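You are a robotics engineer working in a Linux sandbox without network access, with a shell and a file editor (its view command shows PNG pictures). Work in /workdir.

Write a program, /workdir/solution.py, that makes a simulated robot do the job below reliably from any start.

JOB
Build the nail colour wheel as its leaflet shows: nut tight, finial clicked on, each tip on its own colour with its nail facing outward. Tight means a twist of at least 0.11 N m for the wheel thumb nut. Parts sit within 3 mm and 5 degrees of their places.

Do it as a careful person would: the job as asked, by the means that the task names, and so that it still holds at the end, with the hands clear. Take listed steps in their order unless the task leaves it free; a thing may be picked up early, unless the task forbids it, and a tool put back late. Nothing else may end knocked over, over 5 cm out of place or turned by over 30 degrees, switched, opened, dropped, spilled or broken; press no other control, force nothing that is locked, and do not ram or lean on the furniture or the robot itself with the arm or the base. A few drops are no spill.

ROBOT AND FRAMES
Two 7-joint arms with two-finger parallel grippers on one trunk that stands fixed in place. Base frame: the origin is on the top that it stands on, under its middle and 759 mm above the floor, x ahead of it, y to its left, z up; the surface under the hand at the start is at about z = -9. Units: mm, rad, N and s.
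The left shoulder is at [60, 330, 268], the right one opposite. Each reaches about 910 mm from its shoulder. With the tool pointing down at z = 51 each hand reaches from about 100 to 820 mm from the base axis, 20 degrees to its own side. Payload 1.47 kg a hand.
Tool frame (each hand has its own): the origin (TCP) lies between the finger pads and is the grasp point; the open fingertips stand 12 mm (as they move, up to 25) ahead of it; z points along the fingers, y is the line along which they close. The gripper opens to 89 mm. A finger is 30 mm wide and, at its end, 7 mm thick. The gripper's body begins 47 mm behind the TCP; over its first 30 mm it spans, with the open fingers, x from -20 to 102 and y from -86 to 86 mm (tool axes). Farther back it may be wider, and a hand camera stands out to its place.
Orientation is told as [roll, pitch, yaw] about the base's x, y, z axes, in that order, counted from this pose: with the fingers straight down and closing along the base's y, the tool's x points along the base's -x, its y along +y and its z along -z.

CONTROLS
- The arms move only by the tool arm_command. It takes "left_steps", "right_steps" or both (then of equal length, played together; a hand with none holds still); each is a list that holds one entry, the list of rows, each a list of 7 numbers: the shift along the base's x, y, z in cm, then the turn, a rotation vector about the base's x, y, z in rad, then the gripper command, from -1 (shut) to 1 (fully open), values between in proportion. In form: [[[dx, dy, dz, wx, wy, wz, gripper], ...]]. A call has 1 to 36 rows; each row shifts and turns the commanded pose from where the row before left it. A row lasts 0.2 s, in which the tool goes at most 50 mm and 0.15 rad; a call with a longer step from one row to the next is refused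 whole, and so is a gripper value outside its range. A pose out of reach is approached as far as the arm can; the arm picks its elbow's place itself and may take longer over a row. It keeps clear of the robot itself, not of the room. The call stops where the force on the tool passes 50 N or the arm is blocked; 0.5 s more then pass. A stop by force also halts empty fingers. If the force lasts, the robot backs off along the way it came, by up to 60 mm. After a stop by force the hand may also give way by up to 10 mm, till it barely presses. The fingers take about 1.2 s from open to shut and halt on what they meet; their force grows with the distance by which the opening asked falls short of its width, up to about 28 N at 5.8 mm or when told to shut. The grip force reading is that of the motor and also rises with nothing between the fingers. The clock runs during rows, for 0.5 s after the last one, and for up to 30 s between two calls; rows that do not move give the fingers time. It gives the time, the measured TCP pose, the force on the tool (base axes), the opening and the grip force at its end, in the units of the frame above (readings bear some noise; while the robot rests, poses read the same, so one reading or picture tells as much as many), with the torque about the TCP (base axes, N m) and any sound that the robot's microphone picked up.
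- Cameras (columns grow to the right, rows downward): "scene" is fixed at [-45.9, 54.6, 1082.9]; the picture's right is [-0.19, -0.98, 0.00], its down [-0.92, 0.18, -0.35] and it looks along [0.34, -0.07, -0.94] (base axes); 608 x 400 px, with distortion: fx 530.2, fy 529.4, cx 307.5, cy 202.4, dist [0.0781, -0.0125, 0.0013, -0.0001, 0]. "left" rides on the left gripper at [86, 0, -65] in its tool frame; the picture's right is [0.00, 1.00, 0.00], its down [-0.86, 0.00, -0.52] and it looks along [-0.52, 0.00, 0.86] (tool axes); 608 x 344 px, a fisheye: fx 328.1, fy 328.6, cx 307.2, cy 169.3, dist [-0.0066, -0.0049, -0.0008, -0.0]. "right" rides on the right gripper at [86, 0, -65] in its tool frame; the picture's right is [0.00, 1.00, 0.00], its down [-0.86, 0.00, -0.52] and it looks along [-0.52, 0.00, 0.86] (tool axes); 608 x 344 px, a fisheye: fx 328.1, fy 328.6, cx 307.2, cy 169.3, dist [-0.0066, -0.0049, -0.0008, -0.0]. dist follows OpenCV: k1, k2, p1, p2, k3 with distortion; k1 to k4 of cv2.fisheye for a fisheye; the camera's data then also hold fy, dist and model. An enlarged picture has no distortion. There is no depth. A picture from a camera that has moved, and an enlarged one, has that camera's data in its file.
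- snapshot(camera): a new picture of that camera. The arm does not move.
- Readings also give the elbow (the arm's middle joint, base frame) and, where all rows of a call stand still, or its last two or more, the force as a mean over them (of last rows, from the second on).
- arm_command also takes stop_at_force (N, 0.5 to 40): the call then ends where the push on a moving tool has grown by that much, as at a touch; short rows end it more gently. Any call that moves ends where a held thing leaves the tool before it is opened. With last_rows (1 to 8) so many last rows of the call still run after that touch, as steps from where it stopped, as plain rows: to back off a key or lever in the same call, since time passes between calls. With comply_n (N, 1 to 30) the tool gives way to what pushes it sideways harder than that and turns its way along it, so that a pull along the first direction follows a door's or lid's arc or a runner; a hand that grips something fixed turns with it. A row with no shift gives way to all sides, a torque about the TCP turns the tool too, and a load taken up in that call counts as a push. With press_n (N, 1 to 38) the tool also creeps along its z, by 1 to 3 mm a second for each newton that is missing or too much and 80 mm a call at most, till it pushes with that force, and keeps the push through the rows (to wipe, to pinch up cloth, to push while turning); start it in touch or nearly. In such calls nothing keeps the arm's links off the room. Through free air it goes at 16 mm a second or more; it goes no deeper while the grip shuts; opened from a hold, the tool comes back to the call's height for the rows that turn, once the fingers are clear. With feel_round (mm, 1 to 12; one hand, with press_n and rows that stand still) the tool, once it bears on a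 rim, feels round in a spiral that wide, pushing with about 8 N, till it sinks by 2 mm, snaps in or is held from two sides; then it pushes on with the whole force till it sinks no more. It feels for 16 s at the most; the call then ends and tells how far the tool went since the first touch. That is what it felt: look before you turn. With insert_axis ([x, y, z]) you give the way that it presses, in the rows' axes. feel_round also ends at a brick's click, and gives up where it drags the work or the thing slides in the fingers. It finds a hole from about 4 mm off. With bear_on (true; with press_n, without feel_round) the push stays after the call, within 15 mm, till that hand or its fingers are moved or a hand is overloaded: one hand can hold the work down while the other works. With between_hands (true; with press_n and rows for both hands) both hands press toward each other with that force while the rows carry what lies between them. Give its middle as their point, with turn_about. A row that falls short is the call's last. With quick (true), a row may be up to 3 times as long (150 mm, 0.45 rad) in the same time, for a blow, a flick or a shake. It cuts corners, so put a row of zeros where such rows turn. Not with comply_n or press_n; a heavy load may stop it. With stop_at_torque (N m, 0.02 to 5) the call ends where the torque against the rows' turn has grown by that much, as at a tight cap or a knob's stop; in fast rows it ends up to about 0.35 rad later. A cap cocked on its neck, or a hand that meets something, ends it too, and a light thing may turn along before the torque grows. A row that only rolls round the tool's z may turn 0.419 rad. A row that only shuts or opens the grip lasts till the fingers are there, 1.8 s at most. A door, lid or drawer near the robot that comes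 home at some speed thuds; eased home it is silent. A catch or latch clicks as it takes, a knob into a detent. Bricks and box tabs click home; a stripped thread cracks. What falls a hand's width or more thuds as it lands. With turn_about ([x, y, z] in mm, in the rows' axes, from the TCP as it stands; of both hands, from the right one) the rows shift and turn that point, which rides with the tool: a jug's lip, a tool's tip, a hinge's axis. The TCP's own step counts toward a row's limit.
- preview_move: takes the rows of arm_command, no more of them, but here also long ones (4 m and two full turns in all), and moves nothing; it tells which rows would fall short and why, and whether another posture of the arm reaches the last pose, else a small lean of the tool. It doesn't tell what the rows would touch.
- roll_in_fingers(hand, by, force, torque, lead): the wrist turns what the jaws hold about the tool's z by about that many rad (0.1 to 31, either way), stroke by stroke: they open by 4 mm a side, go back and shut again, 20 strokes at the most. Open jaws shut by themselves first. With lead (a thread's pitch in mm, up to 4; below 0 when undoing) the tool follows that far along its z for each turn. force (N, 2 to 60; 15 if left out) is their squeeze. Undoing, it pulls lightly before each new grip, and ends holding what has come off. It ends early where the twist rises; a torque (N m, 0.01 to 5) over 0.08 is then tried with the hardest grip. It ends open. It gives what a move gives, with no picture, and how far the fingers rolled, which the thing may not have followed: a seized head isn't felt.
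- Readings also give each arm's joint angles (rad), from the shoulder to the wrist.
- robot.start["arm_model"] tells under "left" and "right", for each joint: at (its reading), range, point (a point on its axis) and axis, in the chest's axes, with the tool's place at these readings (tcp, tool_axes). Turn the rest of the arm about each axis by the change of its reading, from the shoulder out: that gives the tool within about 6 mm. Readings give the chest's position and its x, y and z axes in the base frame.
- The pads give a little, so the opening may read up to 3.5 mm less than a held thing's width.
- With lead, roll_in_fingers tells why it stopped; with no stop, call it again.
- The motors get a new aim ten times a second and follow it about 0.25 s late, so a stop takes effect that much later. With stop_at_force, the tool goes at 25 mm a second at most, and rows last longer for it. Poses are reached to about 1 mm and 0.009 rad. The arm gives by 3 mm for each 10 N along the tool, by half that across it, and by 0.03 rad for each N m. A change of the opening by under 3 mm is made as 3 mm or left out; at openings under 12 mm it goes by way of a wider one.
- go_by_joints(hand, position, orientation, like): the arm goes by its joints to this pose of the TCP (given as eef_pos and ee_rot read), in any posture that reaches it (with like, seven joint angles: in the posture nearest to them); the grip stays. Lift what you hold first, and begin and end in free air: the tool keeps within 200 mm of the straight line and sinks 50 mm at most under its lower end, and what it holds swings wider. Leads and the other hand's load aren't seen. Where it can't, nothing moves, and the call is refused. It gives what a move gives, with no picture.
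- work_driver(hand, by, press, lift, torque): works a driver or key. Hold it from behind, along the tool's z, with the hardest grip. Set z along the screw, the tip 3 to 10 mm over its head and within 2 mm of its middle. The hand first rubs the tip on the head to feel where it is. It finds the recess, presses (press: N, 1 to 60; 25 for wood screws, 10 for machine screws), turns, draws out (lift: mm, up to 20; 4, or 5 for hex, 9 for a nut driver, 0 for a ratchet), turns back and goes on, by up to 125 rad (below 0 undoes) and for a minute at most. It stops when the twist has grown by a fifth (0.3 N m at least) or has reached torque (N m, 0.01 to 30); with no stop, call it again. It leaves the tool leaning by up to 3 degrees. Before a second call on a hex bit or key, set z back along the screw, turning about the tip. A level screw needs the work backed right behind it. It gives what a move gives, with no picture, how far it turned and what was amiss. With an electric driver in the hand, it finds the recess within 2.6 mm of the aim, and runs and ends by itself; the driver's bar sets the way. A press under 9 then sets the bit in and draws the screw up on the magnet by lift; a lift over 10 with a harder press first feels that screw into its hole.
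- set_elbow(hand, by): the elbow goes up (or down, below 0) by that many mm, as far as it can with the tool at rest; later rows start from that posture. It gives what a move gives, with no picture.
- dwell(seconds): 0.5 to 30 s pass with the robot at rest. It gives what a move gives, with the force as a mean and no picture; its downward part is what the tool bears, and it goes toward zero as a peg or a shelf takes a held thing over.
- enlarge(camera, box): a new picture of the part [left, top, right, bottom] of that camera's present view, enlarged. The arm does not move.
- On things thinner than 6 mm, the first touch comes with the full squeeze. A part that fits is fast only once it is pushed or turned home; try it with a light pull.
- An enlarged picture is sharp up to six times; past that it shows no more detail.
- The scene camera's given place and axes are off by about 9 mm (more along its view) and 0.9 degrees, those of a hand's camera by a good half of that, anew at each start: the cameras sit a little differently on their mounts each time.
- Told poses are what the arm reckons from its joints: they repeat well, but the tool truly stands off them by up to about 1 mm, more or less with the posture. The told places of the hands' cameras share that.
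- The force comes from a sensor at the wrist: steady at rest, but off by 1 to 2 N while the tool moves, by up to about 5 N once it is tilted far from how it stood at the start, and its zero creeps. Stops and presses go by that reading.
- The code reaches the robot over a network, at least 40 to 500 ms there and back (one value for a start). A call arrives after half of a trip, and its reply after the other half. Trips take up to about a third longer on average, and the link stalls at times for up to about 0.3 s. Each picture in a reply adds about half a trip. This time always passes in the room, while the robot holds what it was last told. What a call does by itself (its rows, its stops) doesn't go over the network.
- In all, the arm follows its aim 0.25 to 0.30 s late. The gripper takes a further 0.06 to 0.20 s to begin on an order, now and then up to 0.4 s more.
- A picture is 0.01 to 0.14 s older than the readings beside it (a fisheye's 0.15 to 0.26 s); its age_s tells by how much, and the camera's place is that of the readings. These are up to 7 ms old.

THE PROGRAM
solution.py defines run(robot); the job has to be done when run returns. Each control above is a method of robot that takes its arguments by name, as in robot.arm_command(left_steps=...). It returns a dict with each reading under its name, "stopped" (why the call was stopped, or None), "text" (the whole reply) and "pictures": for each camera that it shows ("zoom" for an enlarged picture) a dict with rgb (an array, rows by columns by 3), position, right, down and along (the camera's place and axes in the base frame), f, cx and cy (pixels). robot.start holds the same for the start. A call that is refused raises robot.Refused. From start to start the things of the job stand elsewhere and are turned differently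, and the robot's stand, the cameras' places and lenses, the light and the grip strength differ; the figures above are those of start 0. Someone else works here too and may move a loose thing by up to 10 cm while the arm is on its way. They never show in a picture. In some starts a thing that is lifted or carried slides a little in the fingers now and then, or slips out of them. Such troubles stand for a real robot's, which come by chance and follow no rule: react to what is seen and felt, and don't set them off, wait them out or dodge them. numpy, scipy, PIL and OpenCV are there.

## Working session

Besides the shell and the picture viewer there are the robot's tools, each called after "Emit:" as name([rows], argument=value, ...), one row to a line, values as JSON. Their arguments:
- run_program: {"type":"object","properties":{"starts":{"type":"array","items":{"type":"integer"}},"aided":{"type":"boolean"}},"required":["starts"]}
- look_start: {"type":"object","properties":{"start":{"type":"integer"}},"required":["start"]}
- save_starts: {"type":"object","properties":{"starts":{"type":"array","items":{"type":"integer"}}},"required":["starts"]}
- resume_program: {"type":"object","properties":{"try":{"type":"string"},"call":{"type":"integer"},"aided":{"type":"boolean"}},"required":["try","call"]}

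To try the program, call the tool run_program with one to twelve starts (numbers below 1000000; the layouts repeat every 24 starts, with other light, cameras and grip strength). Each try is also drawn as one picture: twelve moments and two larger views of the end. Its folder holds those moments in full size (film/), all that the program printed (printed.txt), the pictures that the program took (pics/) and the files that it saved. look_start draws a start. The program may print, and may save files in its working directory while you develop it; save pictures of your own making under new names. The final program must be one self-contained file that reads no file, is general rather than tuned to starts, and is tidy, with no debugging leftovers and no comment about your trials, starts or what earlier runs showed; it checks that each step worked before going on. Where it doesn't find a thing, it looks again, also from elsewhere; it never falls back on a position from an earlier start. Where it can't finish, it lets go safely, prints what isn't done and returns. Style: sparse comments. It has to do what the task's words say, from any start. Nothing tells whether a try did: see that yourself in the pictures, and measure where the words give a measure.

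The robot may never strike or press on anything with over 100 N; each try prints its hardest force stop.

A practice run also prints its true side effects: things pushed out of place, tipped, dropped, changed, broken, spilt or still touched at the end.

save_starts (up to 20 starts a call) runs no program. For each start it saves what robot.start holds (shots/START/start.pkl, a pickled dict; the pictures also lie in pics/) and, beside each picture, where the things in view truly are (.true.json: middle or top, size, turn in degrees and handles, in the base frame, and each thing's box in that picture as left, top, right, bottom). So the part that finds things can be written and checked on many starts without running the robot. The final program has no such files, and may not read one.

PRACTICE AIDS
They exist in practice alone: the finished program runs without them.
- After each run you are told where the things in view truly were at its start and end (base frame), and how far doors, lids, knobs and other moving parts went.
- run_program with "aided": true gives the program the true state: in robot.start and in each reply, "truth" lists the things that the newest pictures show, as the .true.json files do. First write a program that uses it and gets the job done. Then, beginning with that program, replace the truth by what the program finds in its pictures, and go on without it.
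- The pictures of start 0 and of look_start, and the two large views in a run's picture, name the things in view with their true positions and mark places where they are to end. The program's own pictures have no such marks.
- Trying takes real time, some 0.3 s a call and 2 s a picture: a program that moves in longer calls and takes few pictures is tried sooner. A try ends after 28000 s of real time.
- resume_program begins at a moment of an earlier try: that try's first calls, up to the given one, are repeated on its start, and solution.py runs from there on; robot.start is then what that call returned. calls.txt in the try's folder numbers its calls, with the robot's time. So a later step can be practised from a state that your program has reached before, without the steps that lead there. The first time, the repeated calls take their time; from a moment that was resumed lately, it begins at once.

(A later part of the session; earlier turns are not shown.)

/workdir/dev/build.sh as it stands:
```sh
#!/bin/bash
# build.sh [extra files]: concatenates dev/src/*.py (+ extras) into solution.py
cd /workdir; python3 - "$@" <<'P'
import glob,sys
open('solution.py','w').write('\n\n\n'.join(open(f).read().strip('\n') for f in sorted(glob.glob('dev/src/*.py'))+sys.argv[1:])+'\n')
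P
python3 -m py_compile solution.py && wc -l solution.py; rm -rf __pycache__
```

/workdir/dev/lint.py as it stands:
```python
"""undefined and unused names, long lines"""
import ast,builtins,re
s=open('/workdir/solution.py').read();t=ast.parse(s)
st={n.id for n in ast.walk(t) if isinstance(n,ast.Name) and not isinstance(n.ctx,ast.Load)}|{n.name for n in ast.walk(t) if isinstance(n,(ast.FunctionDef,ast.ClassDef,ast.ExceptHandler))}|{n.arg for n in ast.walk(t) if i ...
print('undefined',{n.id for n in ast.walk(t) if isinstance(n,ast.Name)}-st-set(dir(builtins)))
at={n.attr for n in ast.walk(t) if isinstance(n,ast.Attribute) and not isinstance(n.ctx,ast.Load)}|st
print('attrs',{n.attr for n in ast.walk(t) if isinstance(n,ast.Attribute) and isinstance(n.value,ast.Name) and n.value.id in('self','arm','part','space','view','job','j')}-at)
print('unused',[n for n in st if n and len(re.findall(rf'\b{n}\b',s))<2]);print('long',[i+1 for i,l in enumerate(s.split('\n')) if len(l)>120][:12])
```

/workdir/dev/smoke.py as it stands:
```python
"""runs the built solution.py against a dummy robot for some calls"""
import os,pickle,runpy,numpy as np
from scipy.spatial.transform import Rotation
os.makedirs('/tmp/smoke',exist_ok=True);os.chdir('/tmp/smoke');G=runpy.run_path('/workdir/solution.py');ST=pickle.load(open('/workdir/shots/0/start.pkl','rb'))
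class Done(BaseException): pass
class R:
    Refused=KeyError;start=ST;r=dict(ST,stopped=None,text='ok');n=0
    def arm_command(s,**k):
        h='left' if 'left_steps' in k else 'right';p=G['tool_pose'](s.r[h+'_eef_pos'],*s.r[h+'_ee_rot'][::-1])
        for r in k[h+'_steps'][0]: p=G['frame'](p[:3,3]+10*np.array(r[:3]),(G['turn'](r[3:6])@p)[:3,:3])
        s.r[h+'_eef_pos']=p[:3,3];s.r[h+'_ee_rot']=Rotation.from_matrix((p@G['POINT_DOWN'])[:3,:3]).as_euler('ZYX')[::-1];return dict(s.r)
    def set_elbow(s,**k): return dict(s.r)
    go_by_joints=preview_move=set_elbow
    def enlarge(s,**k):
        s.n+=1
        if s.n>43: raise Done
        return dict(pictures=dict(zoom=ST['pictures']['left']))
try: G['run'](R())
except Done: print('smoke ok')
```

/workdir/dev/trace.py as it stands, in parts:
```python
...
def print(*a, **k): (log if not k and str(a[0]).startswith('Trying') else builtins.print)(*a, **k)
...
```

```bash
cd /workdir && dev/build.sh && python3 dev/smoke.py && python3 dev/lint.py && grep -nE "open\(|pickle|truth|import os|TODO" solution.py; mkdir -p dev/keep/v5 && cp dev/src/*.py solution.py dev/keep/v5/; md5sum solution.py; python3 -c "
import random;random.seed(5)
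print([24*random.randrange(100,40000)+l for l in (1,2,4,6,8,10,13,17,18,21,22,23)])"
```

```text
2379 solution.py
smoke ok
undefined set()
attrs set()
unused []
long []
69a9bc5af3912066078ea409926e73d3  solution.py
[404161, 566306, 836068, 48006, 734768, 394114, 83965, 249113, 180474, 587181, 740182, 390239]
```

Emit:
run_program(starts=[404161,566306,836068,48006,734768,394114,83965,249113,180474,587181,740182,390239])

```text
start 404161: the program ran to its end; ended at 2198 s after 1408 calls; force stops 0; side effects: none; picture: runs/034_start404161/film.png
truly, at the start (base frame, mm): wheel foot middle [514.0, 343.0, 47.0], turned -105.0 degrees; wheel collar middle [362.0, 122.0, 15.0], turned -40.0 degrees; shade wheel middle [261.0, 71.0, 11.0], turned 42.0 degrees; shade tip middle [609.0, 427.0, 25.0], turned 18.0 degrees; shade tip middle [766.0, 449.0, 25.0], turned -112.0 degrees; shade tip middle [606.0, 519.0, 25.0], turned 180.0 degrees; shade tip middle [552.0, 198.0, 17.0], turned 85.0 degrees; shade tip middle [658.0, 245.0, 0.0], turned 46.0 degrees; shade tip middle [720.0, 554.0, 25.0], turned -146.0 degrees; shade tip middle [777.0, 336.0, 17.0], turned 136.0 degrees; shade tip middle [457.0, 237.0, 25.0], turned 157.0 degrees; shade tip middle [763.0, 358.0, 1.0], turned 73.0 degrees; shade tip middle [595.0, 251.0, 25.0], turned -35.0 degrees; wheel thumb nut middle [516.0, 169.0, 3.0], turned -119.0 degrees; wheel finial middle [336.0, 241.0, 12.0], turned 59.0 degrees; colour wheel leaflet middle [403.0, 521.0, 124.0], turned 42.0 degrees
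truly, at the end (base frame, mm): wheel foot middle [515.0, 343.0, 47.0], turned -107.0 degrees; wheel collar middle [514.0, 342.0, 31.0], turned 74.0 degrees; shade wheel middle [515.0, 343.0, 57.0], turned 82.0 degrees; shade tip middle [578.0, 334.0, 76.0], turned 81.0 degrees; shade tip middle [571.0, 373.0, 76.0], turned 118.0 degrees; shade tip middle [543.0, 400.0, 76.0], turned 153.0 degrees; shade tip middle [505.0, 406.0, 76.0], turned -170.0 degrees; shade tip middle [470.0, 388.0, 76.0], turned -135.0 degrees; shade tip middle [452.0, 352.0, 76.0], turned -98.0 degrees; shade tip middle [459.0, 313.0, 76.0], turned -62.0 degrees; shade tip middle [487.0, 286.0, 76.0], turned -27.0 degrees; shade tip middle [526.0, 280.0, 76.0], turned 10.0 degrees; shade tip middle [561.0, 298.0, 76.0], turned 45.0 degrees; wheel thumb nut middle [515.0, 343.0, 76.0], turned 153.0 degrees; wheel finial middle [515.0, 343.0, 100.0], turned 154.0 degrees; nail drill bit middle [166.0, 875.0, 19.0], turned to -0.0 degrees (shut 0.0, open 360.0)
truly, parts that move: nail drill bit turns from 0 (shut) to 360 (open) degrees: -0 at the start, -0 to -0 on the way, -0 at the end
The colour wheel is built.

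start 566306: the program ran to its end; ended at 2011 s after 1201 calls; force stops 0; side effects: none; picture: runs/034_start566306/film.png
truly, at the start (base frame, mm): wheel foot middle [340.0, -334.0, 49.0], turned 52.0 degrees; wheel collar middle [324.0, -185.0, 17.0], turned 134.0 degrees; shade wheel middle [150.0, -107.0, 13.0], turned -93.0 degrees; shade tip middle [640.0, -346.0, 19.0], turned 73.0 degrees; shade tip middle [690.0, -635.0, 19.0], turned 107.0 degrees; shade tip middle [727.0, -450.0, 27.0], turned 179.0 degrees; shade tip middle [513.0, -352.0, 27.0], turned -102.0 degrees; shade tip middle [677.0, -409.0, 27.0], turned 169.0 degrees; shade tip middle [471.0, -405.0, 27.0], turned 166.0 degrees; shade tip middle [590.0, -525.0, 27.0], turned -128.0 degrees; shade tip middle [441.0, -368.0, 27.0], turned -17.0 degrees; shade tip middle [499.0, -582.0, 3.0], turned -34.0 degrees; shade tip middle [469.0, -290.0, 27.0], turned 104.0 degrees; wheel thumb nut middle [257.0, -274.0, 3.0], turned 60.0 degrees; wheel finial middle [360.0, -158.0, 14.0], turned -69.0 degrees; colour wheel leaflet middle [558.0, -74.0, 127.0], turned -51.0 degrees
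truly, at the end (base frame, mm): wheel foot middle [370.0, -215.0, 49.0], turned 52.0 degrees; wheel collar middle [370.0, -216.0, 33.0], turned 59.0 degrees; shade wheel middle [370.0, -216.0, 59.0], turned -30.0 degrees; shade tip middle [339.0, -272.0, 78.0], turned -29.0 degrees; shade tip middle [377.0, -279.0, 78.0], turned 6.0 degrees; shade tip middle [413.0, -263.0, 78.0], turned 43.0 degrees; shade tip middle [432.0, -229.0, 78.0], turned 78.0 degrees; shade tip middle [428.0, -190.0, 78.0], turned 114.0 degrees; shade tip middle [402.0, -161.0, 78.0], turned 151.0 degrees; shade tip middle [363.0, -153.0, 78.0], turned -172.0 degrees; shade tip middle [327.0, -169.0, 78.0], turned -138.0 degrees; shade tip middle [307.0, -203.0, 78.0], turned -101.0 degrees; shade tip middle [312.0, -243.0, 78.0], turned -66.0 degrees; wheel thumb nut middle [370.0, -215.0, 78.0], turned 85.0 degrees; wheel finial middle [370.0, -215.0, 103.0], turned -87.0 degrees
The colour wheel is built.

start 836068: the program ran to its end; ended at 2308 s after 1378 calls; force stops 0; side effects: none; picture: runs/034_start836068/film.png
truly, at the start (base frame, mm): wheel foot middle [325.0, -116.0, 49.0], turned -77.0 degrees; wheel collar middle [248.0, -191.0, 17.0], turned 108.0 degrees; shade wheel middle [243.0, 117.0, 13.0], turned -167.0 degrees; shade tip middle [286.0, -331.0, 27.0], turned 175.0 degrees; shade tip middle [225.0, -464.0, 19.0], turned 21.0 degrees; shade tip middle [444.0, -443.0, 27.0], turned -33.0 degrees; shade tip middle [348.0, -383.0, 27.0], turned -150.0 degrees; shade tip middle [193.0, -248.0, 3.0], turned 99.0 degrees; shade tip middle [224.0, -145.0, 27.0], turned 153.0 degrees; shade tip middle [291.0, -471.0, 27.0], turned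 -59.0 degrees; shade tip middle [271.0, -272.0, 27.0], turned -97.0 degrees; shade tip middle [190.0, -549.0, 19.0], turned -52.0 degrees; shade tip middle [517.0, -390.0, 3.0], turned -83.0 degrees; wheel thumb nut middle [332.0, -240.0, 9.0], turned 33.0 degrees; wheel finial middle [418.0, -95.0, 6.0], turned 142.0 degrees; colour wheel leaflet middle [553.0, -95.0, 127.0], turned -76.0 degrees
truly, at the end (base frame, mm): wheel foot middle [326.0, -116.0, 49.0], turned -77.0 degrees; wheel collar middle [326.0, -116.0, 33.0], turned -143.0 degrees; shade wheel middle [326.0, -115.0, 59.0], turned -163.0 degrees; shade tip middle [307.0, -54.0, 78.0], turned -161.0 degrees; shade tip middle [274.0, -77.0, 78.0], turned -128.0 degrees; shade tip middle [262.0, -114.0, 78.0], turned -90.0 degrees; shade tip middle [273.0, -152.0, 78.0], turned -55.0 degrees; shade tip middle [305.0, -176.0, 78.0], turned -20.0 degrees; shade tip middle [345.0, -176.0, 78.0], turned 16.0 degrees; shade tip middle [377.0, -154.0, 78.0], turned 53.0 degrees; shade tip middle [390.0, -116.0, 78.0], turned 89.0 degrees; shade tip middle [378.0, -79.0, 78.0], turned 126.0 degrees; shade tip middle [346.0, -55.0, 78.0], turned 160.0 degrees; wheel thumb nut middle [326.0, -116.0, 78.0], turned 27.0 degrees; wheel finial middle [326.0, -116.0, 102.0], turned -9.0 degrees
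Trying again: stopped in row 4 (right hand): the held thing left the tool; the commanded pose is now the measured one
The colour wheel is built.

start 48006: the program ran to its end; ended at 2216 s after 1395 calls; force stops 0; side effects: none; picture: runs/034_start48006/film.png
truly, at the start (base frame, mm): wheel foot middle [594.0, 315.0, 46.0], turned -149.0 degrees; wheel collar middle [506.0, 390.0, 14.0], turned -2.0 degrees; shade wheel middle [768.0, 501.0, 10.0], turned 35.0 degrees; shade tip middle [481.0, 270.0, 24.0], turned 63.0 degrees; shade tip middle [207.0, 133.0, 16.0], turned -94.0 degrees; shade tip middle [419.0, 308.0, 24.0], turned 67.0 degrees; shade tip middle [376.0, 179.0, 24.0], turned -39.0 degrees; shade tip middle [604.0, 432.0, 24.0], turned 19.0 degrees; shade tip middle [323.0, 143.0, 24.0], turned 35.0 degrees; shade tip middle [232.0, 292.0, 0.0], turned 31.0 degrees; shade tip middle [454.0, 319.0, 24.0], turned -72.0 degrees; shade tip middle [185.0, 309.0, 16.0], turned -21.0 degrees; shade tip middle [554.0, 416.0, 24.0], turned 163.0 degrees; wheel thumb nut middle [622.0, 489.0, 3.0], turned -150.0 degrees; wheel finial middle [747.0, 339.0, 11.0], turned -161.0 degrees; colour wheel leaflet middle [658.0, 122.0, 124.0], turned -148.0 degrees
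truly, at the end (base frame, mm): wheel foot middle [594.0, 315.0, 46.0], turned -149.0 degrees; wheel collar middle [594.0, 316.0, 30.0], turned 69.0 degrees; shade wheel middle [595.0, 315.0, 56.0], turned 42.0 degrees; shade tip middle [638.0, 268.0, 75.0], turned 41.0 degrees; shade tip middle [657.0, 302.0, 75.0], turned 78.0 degrees; shade tip middle [654.0, 341.0, 75.0], turned 113.0 degrees; shade tip middle [627.0, 370.0, 75.0], turned 150.0 degrees; shade tip middle [589.0, 379.0, 75.0], turned -175.0 degrees; shade tip middle [552.0, 363.0, 75.0], turned -138.0 degrees; shade tip middle [532.0, 329.0, 75.0], turned -102.0 degrees; shade tip middle [536.0, 289.0, 75.0], turned -67.0 degrees; shade tip middle [563.0, 260.0, 75.0], turned -30.0 degrees; shade tip middle [601.0, 252.0, 75.0], turned 4.0 degrees; wheel thumb nut middle [594.0, 315.0, 75.0], turned 40.0 degrees; wheel finial middle [594.0, 315.0, 99.0], turned 161.0 degrees
Trying again: stopped in row 5 (left hand): the held thing left the tool; the commanded pose is now the measured one
The colour wheel is built.

start 734768: the program ran to its end; ended at 2132 s after 1387 calls; force stops 0; side effects: none; picture: runs/034_start734768/film.png
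truly, at the start (base frame, mm): wheel foot middle [401.0, -256.0, 49.0], turned -42.0 degrees; wheel collar middle [333.0, -328.0, 17.0], turned -125.0 degrees; shade wheel middle [156.0, -142.0, 13.0], turned -45.0 degrees; shade tip middle [394.0, -461.0, 2.0], turned -54.0 degrees; shade tip middle [710.0, -617.0, 18.0], turned 29.0 degrees; shade tip middle [585.0, -411.0, 26.0], turned 23.0 degrees; shade tip middle [245.0, -344.0, 2.0], turned -40.0 degrees; shade tip middle [495.0, -407.0, 26.0], turned 169.0 degrees; shade tip middle [474.0, -475.0, 26.0], turned -86.0 degrees; shade tip middle [564.0, -473.0, 26.0], turned 168.0 degrees; shade tip middle [374.0, -344.0, 26.0], turned -157.0 degrees; shade tip middle [517.0, -566.0, 2.0], turned -29.0 degrees; shade tip middle [334.0, -418.0, 2.0], turned -35.0 degrees; wheel thumb nut middle [281.0, -214.0, 9.0], turned -153.0 degrees; wheel finial middle [359.0, -47.0, 5.0], turned -107.0 degrees; colour wheel leaflet middle [634.0, -180.0, 126.0], turned -40.0 degrees
truly, at the end (base frame, mm): wheel foot middle [401.0, -255.0, 49.0], turned -42.0 degrees; wheel collar middle [401.0, -255.0, 33.0], turned -103.0 degrees; shade wheel middle [401.0, -255.0, 59.0], turned -143.0 degrees; shade tip middle [361.0, -205.0, 77.0], turned -142.0 degrees; shade tip middle [339.0, -237.0, 77.0], turned -106.0 degrees; shade tip middle [340.0, -276.0, 77.0], turned -71.0 degrees; shade tip middle [364.0, -308.0, 77.0], turned -35.0 degrees; shade tip middle [402.0, -319.0, 77.0], turned 1.0 degrees; shade tip middle [439.0, -306.0, 77.0], turned 37.0 degrees; shade tip middle [462.0, -273.0, 77.0], turned 73.0 degrees; shade tip middle [461.0, -234.0, 77.0], turned 111.0 degrees; shade tip middle [437.0, -202.0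, 77.0], turned 146.0 degrees; shade tip middle [399.0, -191.0, 77.0], turned -178.0 degrees; wheel thumb nut middle [401.0, -255.0, 78.0], turned -143.0 degrees; wheel finial middle [401.0, -255.0, 102.0], turned 88.0 degrees
Trying again: the tip has moved
Trying again: the tip is no longer in its place
The colour wheel is built.

start 394114: the program ran to its end; ended at 3204 s after 1586 calls; force stops 0; side effects: none; picture: runs/034_start394114/film.png
truly, at the start (base frame, mm): wheel foot middle [306.0, 361.0, 50.0], turned 50.0 degrees; wheel collar middle [431.0, 387.0, 18.0], turned -66.0 degrees; shade wheel middle [556.0, 565.0, 14.0], turned 16.0 degrees; shade tip middle [196.0, -24.0, 28.0], turned -167.0 degrees; shade tip middle [229.0, 288.0, 28.0], turned 138.0 degrees; shade tip middle [183.0, 64.0, 28.0], turned 88.0 degrees; shade tip middle [128.0, 47.0, 28.0], turned 164.0 degrees; shade tip middle [219.0, 15.0, 28.0], turned -98.0 degrees; shade tip middle [142.0, 153.0, 28.0], turned -161.0 degrees; shade tip middle [187.0, 235.0, 28.0], turned -68.0 degrees; shade tip middle [228.0, 144.0, 28.0], turned 116.0 degrees; wheel thumb nut middle [337.0, 235.0, 11.0], turned 14.0 degrees; wheel finial middle [376.0, 128.0, 7.0], turned -100.0 degrees; colour wheel leaflet middle [564.0, 168.0, 128.0], turned -130.0 degrees; wheel board middle [374.0, 314.0, -1.0], turned -131.0 degrees; buffer block middle [657.0, -39.0, 8.0], turned -150.0 degrees
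truly, at the end (base frame, mm): wheel foot middle [385.0, 372.0, 50.0], turned 50.0 degrees; wheel collar middle [385.0, 372.0, 34.0], turned -18.0 degrees; shade wheel middle [385.0, 372.0, 60.0], turned 155.0 degrees; shade tip middle [412.0, 430.0, 79.0], turned 155.0 degrees; shade tip middle [373.0, 435.0, 79.0], turned -169.0 degrees; shade tip middle [338.0, 416.0, 79.0], turned -133.0 degrees; shade tip middle [321.0, 380.0, 79.0], turned -99.0 degrees; shade tip middle [329.0, 342.0, 79.0], turned -61.0 degrees; shade tip middle [358.0, 314.0, 79.0], turned -26.0 degrees; shade tip middle [397.0, 310.0, 79.0], turned 11.0 degrees; shade tip middle [432.0, 329.0, 79.0], turned 46.0 degrees; shade tip middle [448.0, 365.0, 79.0], turned 83.0 degrees; shade tip middle [441.0, 403.0, 79.0], turned 120.0 degrees; wheel thumb nut middle [385.0, 372.0, 79.0], turned 91.0 degrees; wheel finial middle [385.0, 372.0, 103.0], turned -147.0 degrees
The colour wheel is built.

start 83965: the program ran to its end; ended at 2111 s after 1285 calls; force stops 0; side effects: none; picture: runs/034_start83965/film.png
truly, at the start (base frame, mm): wheel foot middle [296.0, -309.0, 55.0], turned -158.0 degrees; wheel collar middle [429.0, -362.0, 23.0], turned -79.0 degrees; shade wheel middle [140.0, -114.0, 19.0], turned 37.0 degrees; shade tip middle [291.0, -494.0, 24.0], turned -80.0 degrees; shade tip middle [530.0, -602.0, 32.0], turned 16.0 degrees; shade tip middle [319.0, -434.0, 8.0], turned 131.0 degrees; shade tip middle [349.0, -196.0, 32.0], turned -26.0 degrees; shade tip middle [673.0, -421.0, 8.0], turned 133.0 degrees; shade tip middle [439.0, -412.0, 32.0], turned 42.0 degrees; shade tip middle [409.0, -552.0, 9.0], turned 125.0 degrees; shade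 tip middle [596.0, -574.0, 32.0], turned -120.0 degrees; shade tip middle [639.0, -661.0, 24.0], turned -37.0 degrees; shade tip middle [504.0, -419.0, 32.0], turned -123.0 degrees; wheel thumb nut middle [455.0, -453.0, 15.0], turned 12.0 degrees; wheel finial middle [414.0, -125.0, 12.0], turned 30.0 degrees; colour wheel leaflet middle [566.0, -119.0, 132.0], turned -52.0 degrees
truly, at the end (base frame, mm): wheel foot middle [373.0, -241.0, 55.0], turned -158.0 degrees; wheel collar middle [374.0, -241.0, 39.0], turned -145.0 degrees; shade wheel middle [373.0, -241.0, 65.0], turned -2.0 degrees; shade tip middle [372.0, -305.0, 83.0], turned -3.0 degrees; shade tip middle [409.0, -293.0, 83.0], turned 33.0 degrees; shade tip middle [434.0, -262.0, 83.0], turned 71.0 degrees; shade tip middle [435.0, -223.0, 83.0], turned 106.0 degrees; shade tip middle [412.0, -191.0, 83.0], turned 143.0 degrees; shade tip middle [375.0, -177.0, 83.0], turned 179.0 degrees; shade tip middle [338.0, -188.0, 83.0], turned -145.0 degrees; shade tip middle [314.0, -220.0, 83.0], turned -110.0 degrees; shade tip middle [312.0, -259.0, 83.0], turned -71.0 degrees; shade tip middle [335.0, -292.0, 83.0], turned -36.0 degrees; wheel thumb nut middle [373.0, -241.0, 84.0], turned 48.0 degrees; wheel finial middle [373.0, -241.0, 108.0], turned -140.0 degrees
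Trying again: no clear way for the arm
The colour wheel is built.

start 249113: the program ran to its end; ended at 3012 s after 1575 calls; force stops 0; side effects: none; picture: runs/034_start249113/film.png
truly, at the start (base frame, mm): wheel foot middle [256.0, -321.0, 52.0], turned -136.0 degrees; wheel collar middle [520.0, -383.0, 21.0], turned -82.0 degrees; shade wheel middle [154.0, -135.0, 17.0], turned -73.0 degrees; shade tip middle [408.0, -356.0, 31.0], turned 142.0 degrees; shade tip middle [461.0, -607.0, 23.0], turned 85.0 degrees; shade tip middle [433.0, -457.0, 31.0], turned 164.0 degrees; shade tip middle [641.0, -382.0, 31.0], turned -108.0 degrees; shade tip middle [569.0, -447.0, 31.0], turned -49.0 degrees; shade tip middle [478.0, -465.0, 31.0], turned 52.0 degrees; shade tip middle [549.0, -609.0, 7.0], turned -39.0 degrees; shade tip middle [598.0, -480.0, 31.0], turned 144.0 degrees; shade tip middle [653.0, -595.0, 31.0], turned 77.0 degrees; shade tip middle [502.0, -486.0, 31.0], turned 137.0 degrees; wheel thumb nut middle [410.0, -406.0, 14.0], turned 148.0 degrees; wheel finial middle [376.0, -106.0, 12.0], turned 65.0 degrees; colour wheel leaflet middle [554.0, -116.0, 131.0], turned -40.0 degrees
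truly, at the end (base frame, mm): wheel foot middle [370.0, -234.0, 53.0], turned -136.0 degrees; wheel collar middle [370.0, -234.0, 37.0], turned 4.0 degrees; shade wheel middle [370.0, -234.0, 63.0], turned -75.0 degrees; shade tip middle [308.0, -251.0, 82.0], turned -74.0 degrees; shade tip middle [330.0, -284.0, 82.0], turned -39.0 degrees; shade tip middle [367.0, -298.0, 82.0], turned -1.0 degrees; shade tip middle [405.0, -288.0, 82.0], turned 34.0 degrees; shade tip middle [429.0, -257.0, 82.0], turned 70.0 degrees; shade tip middle [432.0, -217.0, 82.0], turned 105.0 degrees; shade tip middle [410.0, -184.0, 82.0], turned 141.0 degrees; shade tip middle [373.0, -170.0, 82.0], turned 178.0 degrees; shade tip middle [334.0, -181.0, 82.0], turned -146.0 degrees; shade tip middle [310.0, -212.0, 82.0], turned -109.0 degrees; wheel thumb nut middle [370.0, -234.0, 82.0], turned -68.0 degrees; wheel finial middle [370.0, -234.0, 107.0], turned -30.0 degrees
Trying again: the tip is no longer in its place
The colour wheel is built.

start 180474: the program ran to its end; ended at 2354 s after 1369 calls; force stops 0; side effects: none; picture: runs/034_start180474/film.png
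truly, at the start (base frame, mm): wheel foot middle [336.0, 364.0, 51.0], turned -96.0 degrees; wheel collar middle [244.0, 418.0, 19.0], turned 103.0 degrees; shade wheel middle [338.0, 650.0, 15.0], turned -96.0 degrees; shade tip middle [415.0, 6.0, 5.0], turned 92.0 degrees; shade tip middle [168.0, -9.0, 21.0], turned 80.0 degrees; shade tip middle [228.0, 258.0, 29.0], turned -175.0 degrees; shade tip middle [314.0, 230.0, 29.0], turned -9.0 degrees; shade tip middle [224.0, 217.0, 29.0], turned -69.0 degrees; shade tip middle [325.0, 195.0, 29.0], turned -10.0 degrees; shade tip middle [92.0, 144.0, 21.0], turned 103.0 degrees; shade tip middle [310.0, 159.0, 29.0], turned 68.0 degrees; shade tip middle [114.0, 104.0, 21.0], turned -96.0 degrees; shade tip middle [368.0, 35.0, 29.0], turned 6.0 degrees; wheel thumb nut middle [268.0, 224.0, 12.0], turned -80.0 degrees; wheel finial middle [386.0, 178.0, 16.0], turned 148.0 degrees; colour wheel leaflet middle [548.0, 335.0, 129.0], turned -99.0 degrees
truly, at the end (base frame, mm): wheel foot middle [367.0, 433.0, 51.0], turned -96.0 degrees; wheel collar middle [367.0, 433.0, 35.0], turned -170.0 degrees; shade wheel middle [367.0, 432.0, 61.0], turned -93.0 degrees; shade tip middle [303.0, 435.0, 80.0], turned -93.0 degrees; shade tip middle [313.0, 397.0, 80.0], turned -57.0 degrees; shade tip middle [343.0, 373.0, 80.0], turned -21.0 degrees; shade tip middle [383.0, 370.0, 80.0], turned 13.0 degrees; shade tip middle [416.0, 392.0, 80.0], turned 50.0 degrees; shade tip middle [430.0, 429.0, 80.0], turned 87.0 degrees; shade tip middle [420.0, 467.0, 80.0], turned 124.0 degrees; shade tip middle [389.0, 492.0, 80.0], turned 160.0 degrees; shade tip middle [350.0, 494.0, 80.0], turned -164.0 degrees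; shade tip middle [317.0, 472.0, 80.0], turned -127.0 degrees; wheel thumb nut middle [367.0, 433.0, 80.0], turned -100.0 degrees; wheel finial middle [367.0, 433.0, 105.0], turned -17.0 degrees
Trying again: the wheel is no longer in its place
Trying again: the fingers met something on their way to the tip
The colour wheel is built.

start 587181: the program ran to its end; ended at 2325 s after 1319 calls; force stops 0; side effects: none; picture: runs/034_start587181/film.png
truly, at the start (base frame, mm): wheel foot middle [386.0, -227.0, 46.0], turned -132.0 degrees; wheel collar middle [390.0, -403.0, 14.0], turned -123.0 degrees; shade wheel middle [153.0, -121.0, 10.0], turned -127.0 degrees; shade tip middle [611.0, -478.0, 24.0], turned -27.0 degrees; shade tip middle [452.0, -622.0, 16.0], turned 35.0 degrees; shade tip middle [563.0, -406.0, 24.0], turned 2.0 degrees; shade tip middle [673.0, -436.0, 24.0], turned -61.0 degrees; shade tip middle [715.0, -501.0, 24.0], turned 135.0 degrees; shade tip middle [466.0, -330.0, 24.0], turned -73.0 degrees; shade tip middle [546.0, -547.0, 24.0], turned -81.0 degrees; shade tip middle [360.0, -347.0, 24.0], turned 46.0 degrees; shade tip middle [572.0, -519.0, 24.0], turned 164.0 degrees; shade tip middle [496.0, -412.0, 24.0], turned 123.0 degrees; wheel thumb nut middle [251.0, -206.0, 7.0], turned 0.0 degrees; wheel finial middle [553.0, -328.0, 11.0], turned 22.0 degrees; colour wheel leaflet middle [546.0, -108.0, 124.0], turned -40.0 degrees
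truly, at the end (base frame, mm): wheel foot middle [386.0, -227.0, 46.0], turned -132.0 degrees; wheel collar middle [386.0, -228.0, 30.0], turned 68.0 degrees; shade wheel middle [386.0, -228.0, 56.0], turned -96.0 degrees; shade tip middle [322.0, -222.0, 75.0], turned -95.0 degrees; shade tip middle [331.0, -260.0, 75.0], turned -60.0 degrees; shade tip middle [361.0, -286.0, 75.0], turned -25.0 degrees; shade tip middle [399.0, -290.0, 75.0], turned 13.0 degrees; shade tip middle [433.0, -270.0, 75.0], turned 49.0 degrees; shade tip middle [449.0, -234.0, 75.0], turned 84.0 degrees; shade tip middle [441.0, -195.0, 75.0], turned 121.0 degrees; shade tip middle [411.0, -169.0, 75.0], turned 157.0 degrees; shade tip middle [372.0, -165.0, 75.0], turned -167.0 degrees; shade tip middle [338.0, -185.0, 75.0], turned -131.0 degrees; wheel thumb nut middle [386.0, -227.0, 75.0], turned -155.0 degrees; wheel finial middle [386.0, -227.0, 100.0], turned -87.0 degrees
Trying again: stopped in row 4 (right hand): the held thing left the tool; the commanded pose is now the measured one
Trying again: stopped in row 5 (right hand): the held thing left the tool; the commanded pose is now the measured one
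The colour wheel is built.

start 740182: the program ran to its end; ended at 2112 s after 1247 calls; force stops 0; side effects: none; picture: runs/034_start740182/film.png
truly, at the start (base frame, mm): wheel foot middle [308.0, -135.0, 46.0], turned 114.0 degrees; wheel collar middle [187.0, -169.0, 2.0], turned -77.0 degrees; shade wheel middle [249.0, 146.0, 10.0], turned 165.0 degrees; shade tip middle [418.0, -487.0, 23.0], turned -149.0 degrees; shade tip middle [244.0, -506.0, 15.0], turned 83.0 degrees; shade tip middle [375.0, -421.0, 23.0], turned -113.0 degrees; shade tip middle [256.0, -347.0, 23.0], turned 22.0 degrees; shade tip middle [293.0, -251.0, 23.0], turned -137.0 degrees; shade tip middle [291.0, -320.0, 23.0], turned 169.0 degrees; shade tip middle [142.0, -545.0, 15.0], turned 39.0 degrees; shade tip middle [481.0, -476.0, 23.0], turned -71.0 degrees; shade tip middle [190.0, -500.0, 15.0], turned 139.0 degrees; shade tip middle [250.0, -264.0, 23.0], turned -175.0 degrees; wheel thumb nut middle [350.0, -280.0, 6.0], turned -115.0 degrees; wheel finial middle [410.0, -238.0, 11.0], turned 71.0 degrees; colour wheel leaflet middle [548.0, -93.0, 123.0], turned -80.0 degrees
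truly, at the end (base frame, mm): wheel foot middle [336.0, -56.0, 46.0], turned 114.0 degrees; wheel collar middle [336.0, -56.0, 30.0], turned -1.0 degrees; shade wheel middle [336.0, -56.0, 56.0], turned 128.0 degrees; shade tip middle [387.0, -16.0, 74.0], turned 128.0 degrees; shade tip middle [354.0, 6.0, 74.0], turned 166.0 degrees; shade tip middle [314.0, 5.0, 74.0], turned -159.0 degrees; shade tip middle [283.0, -20.0, 74.0], turned -123.0 degrees; shade tip middle [273.0, -58.0, 74.0], turned -88.0 degrees; shade tip middle [286.0, -95.0, 74.0], turned -52.0 degrees; shade tip middle [319.0, -117.0, 74.0], turned -15.0 degrees; shade tip middle [358.0, -115.0, 74.0], turned 19.0 degrees; shade tip middle [389.0, -91.0, 74.0], turned 56.0 degrees; shade tip middle [400.0, -53.0, 74.0], turned 93.0 degrees; wheel thumb nut middle [336.0, -56.0, 75.0], turned -136.0 degrees; wheel finial middle [336.0, -56.0, 99.0], turned 73.0 degrees
The colour wheel is built.

start 390239: the program ran to its end; ended at 1963 s after 1104 calls; force stops 0; side effects: none; picture: runs/034_start390239/film.png
truly, at the start (base frame, mm): wheel foot middle [402.0, -229.0, 49.0], turned -14.0 degrees; wheel collar middle [290.0, -284.0, 17.0], turned 137.0 degrees; shade wheel middle [180.0, -177.0, 13.0], turned 121.0 degrees; shade tip middle [683.0, -349.0, 27.0], turned -21.0 degrees; shade tip middle [562.0, -680.0, 19.0], turned 20.0 degrees; shade tip middle [779.0, -421.0, 27.0], turned -114.0 degrees; shade tip middle [742.0, -497.0, 27.0], turned -67.0 degrees; shade tip middle [595.0, -405.0, 27.0], turned -11.0 degrees; shade tip middle [572.0, -371.0, 27.0], turned 97.0 degrees; shade tip middle [553.0, -549.0, 19.0], turned 21.0 degrees;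 shade tip middle [566.0, -495.0, 27.0], turned 33.0 degrees; shade tip middle [779.0, -573.0, 19.0], turned 146.0 degrees; shade tip middle [505.0, -371.0, 27.0], turned -45.0 degrees; wheel thumb nut middle [432.0, -374.0, 10.0], turned 138.0 degrees; wheel finial middle [362.0, -54.0, 10.0], turned 63.0 degrees; colour wheel leaflet middle [585.0, -90.0, 127.0], turned -37.0 degrees
truly, at the end (base frame, mm): wheel foot middle [403.0, -229.0, 49.0], turned -14.0 degrees; wheel collar middle [402.0, -228.0, 33.0], turned 145.0 degrees; shade wheel middle [403.0, -228.0, 59.0], turned 131.0 degrees; shade tip middle [451.0, -186.0, 78.0], turned 130.0 degrees; shade tip middle [417.0, -166.0, 78.0], turned 167.0 degrees; shade tip middle [378.0, -169.0, 78.0], turned -156.0 degrees; shade tip middle [348.0, -195.0, 78.0], turned -120.0 degrees; shade tip middle [339.0, -233.0, 78.0], turned -86.0 degrees; shade tip middle [355.0, -270.0, 78.0], turned -49.0 degrees; shade tip middle [388.0, -290.0, 78.0], turned -14.0 degrees; shade tip middle [428.0, -287.0, 78.0], turned 21.0 degrees; shade tip middle [457.0, -261.0, 78.0], turned 58.0 degrees; shade tip middle [466.0, -223.0, 78.0], turned 96.0 degrees; wheel thumb nut middle [403.0, -229.0, 78.0], turned -82.0 degrees; wheel finial middle [403.0, -229.0, 102.0], turned 102.0 degrees
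The colour wheel is built.
```

```bash
cd /workdir && md5sum solution.py dev/keep/v5/solution.py; wc -l solution.py; python -m py_compile solution.py && echo compiled; grep -nE "open\(|truth|pickle|imwrite|imread|np\.load|np\.save" solution.py | head
```

```text
69a9bc5af3912066078ea409926e73d3  solution.py
69a9bc5af3912066078ea409926e73d3  dev/keep/v5/solution.py
2379 solution.py
compiled
```

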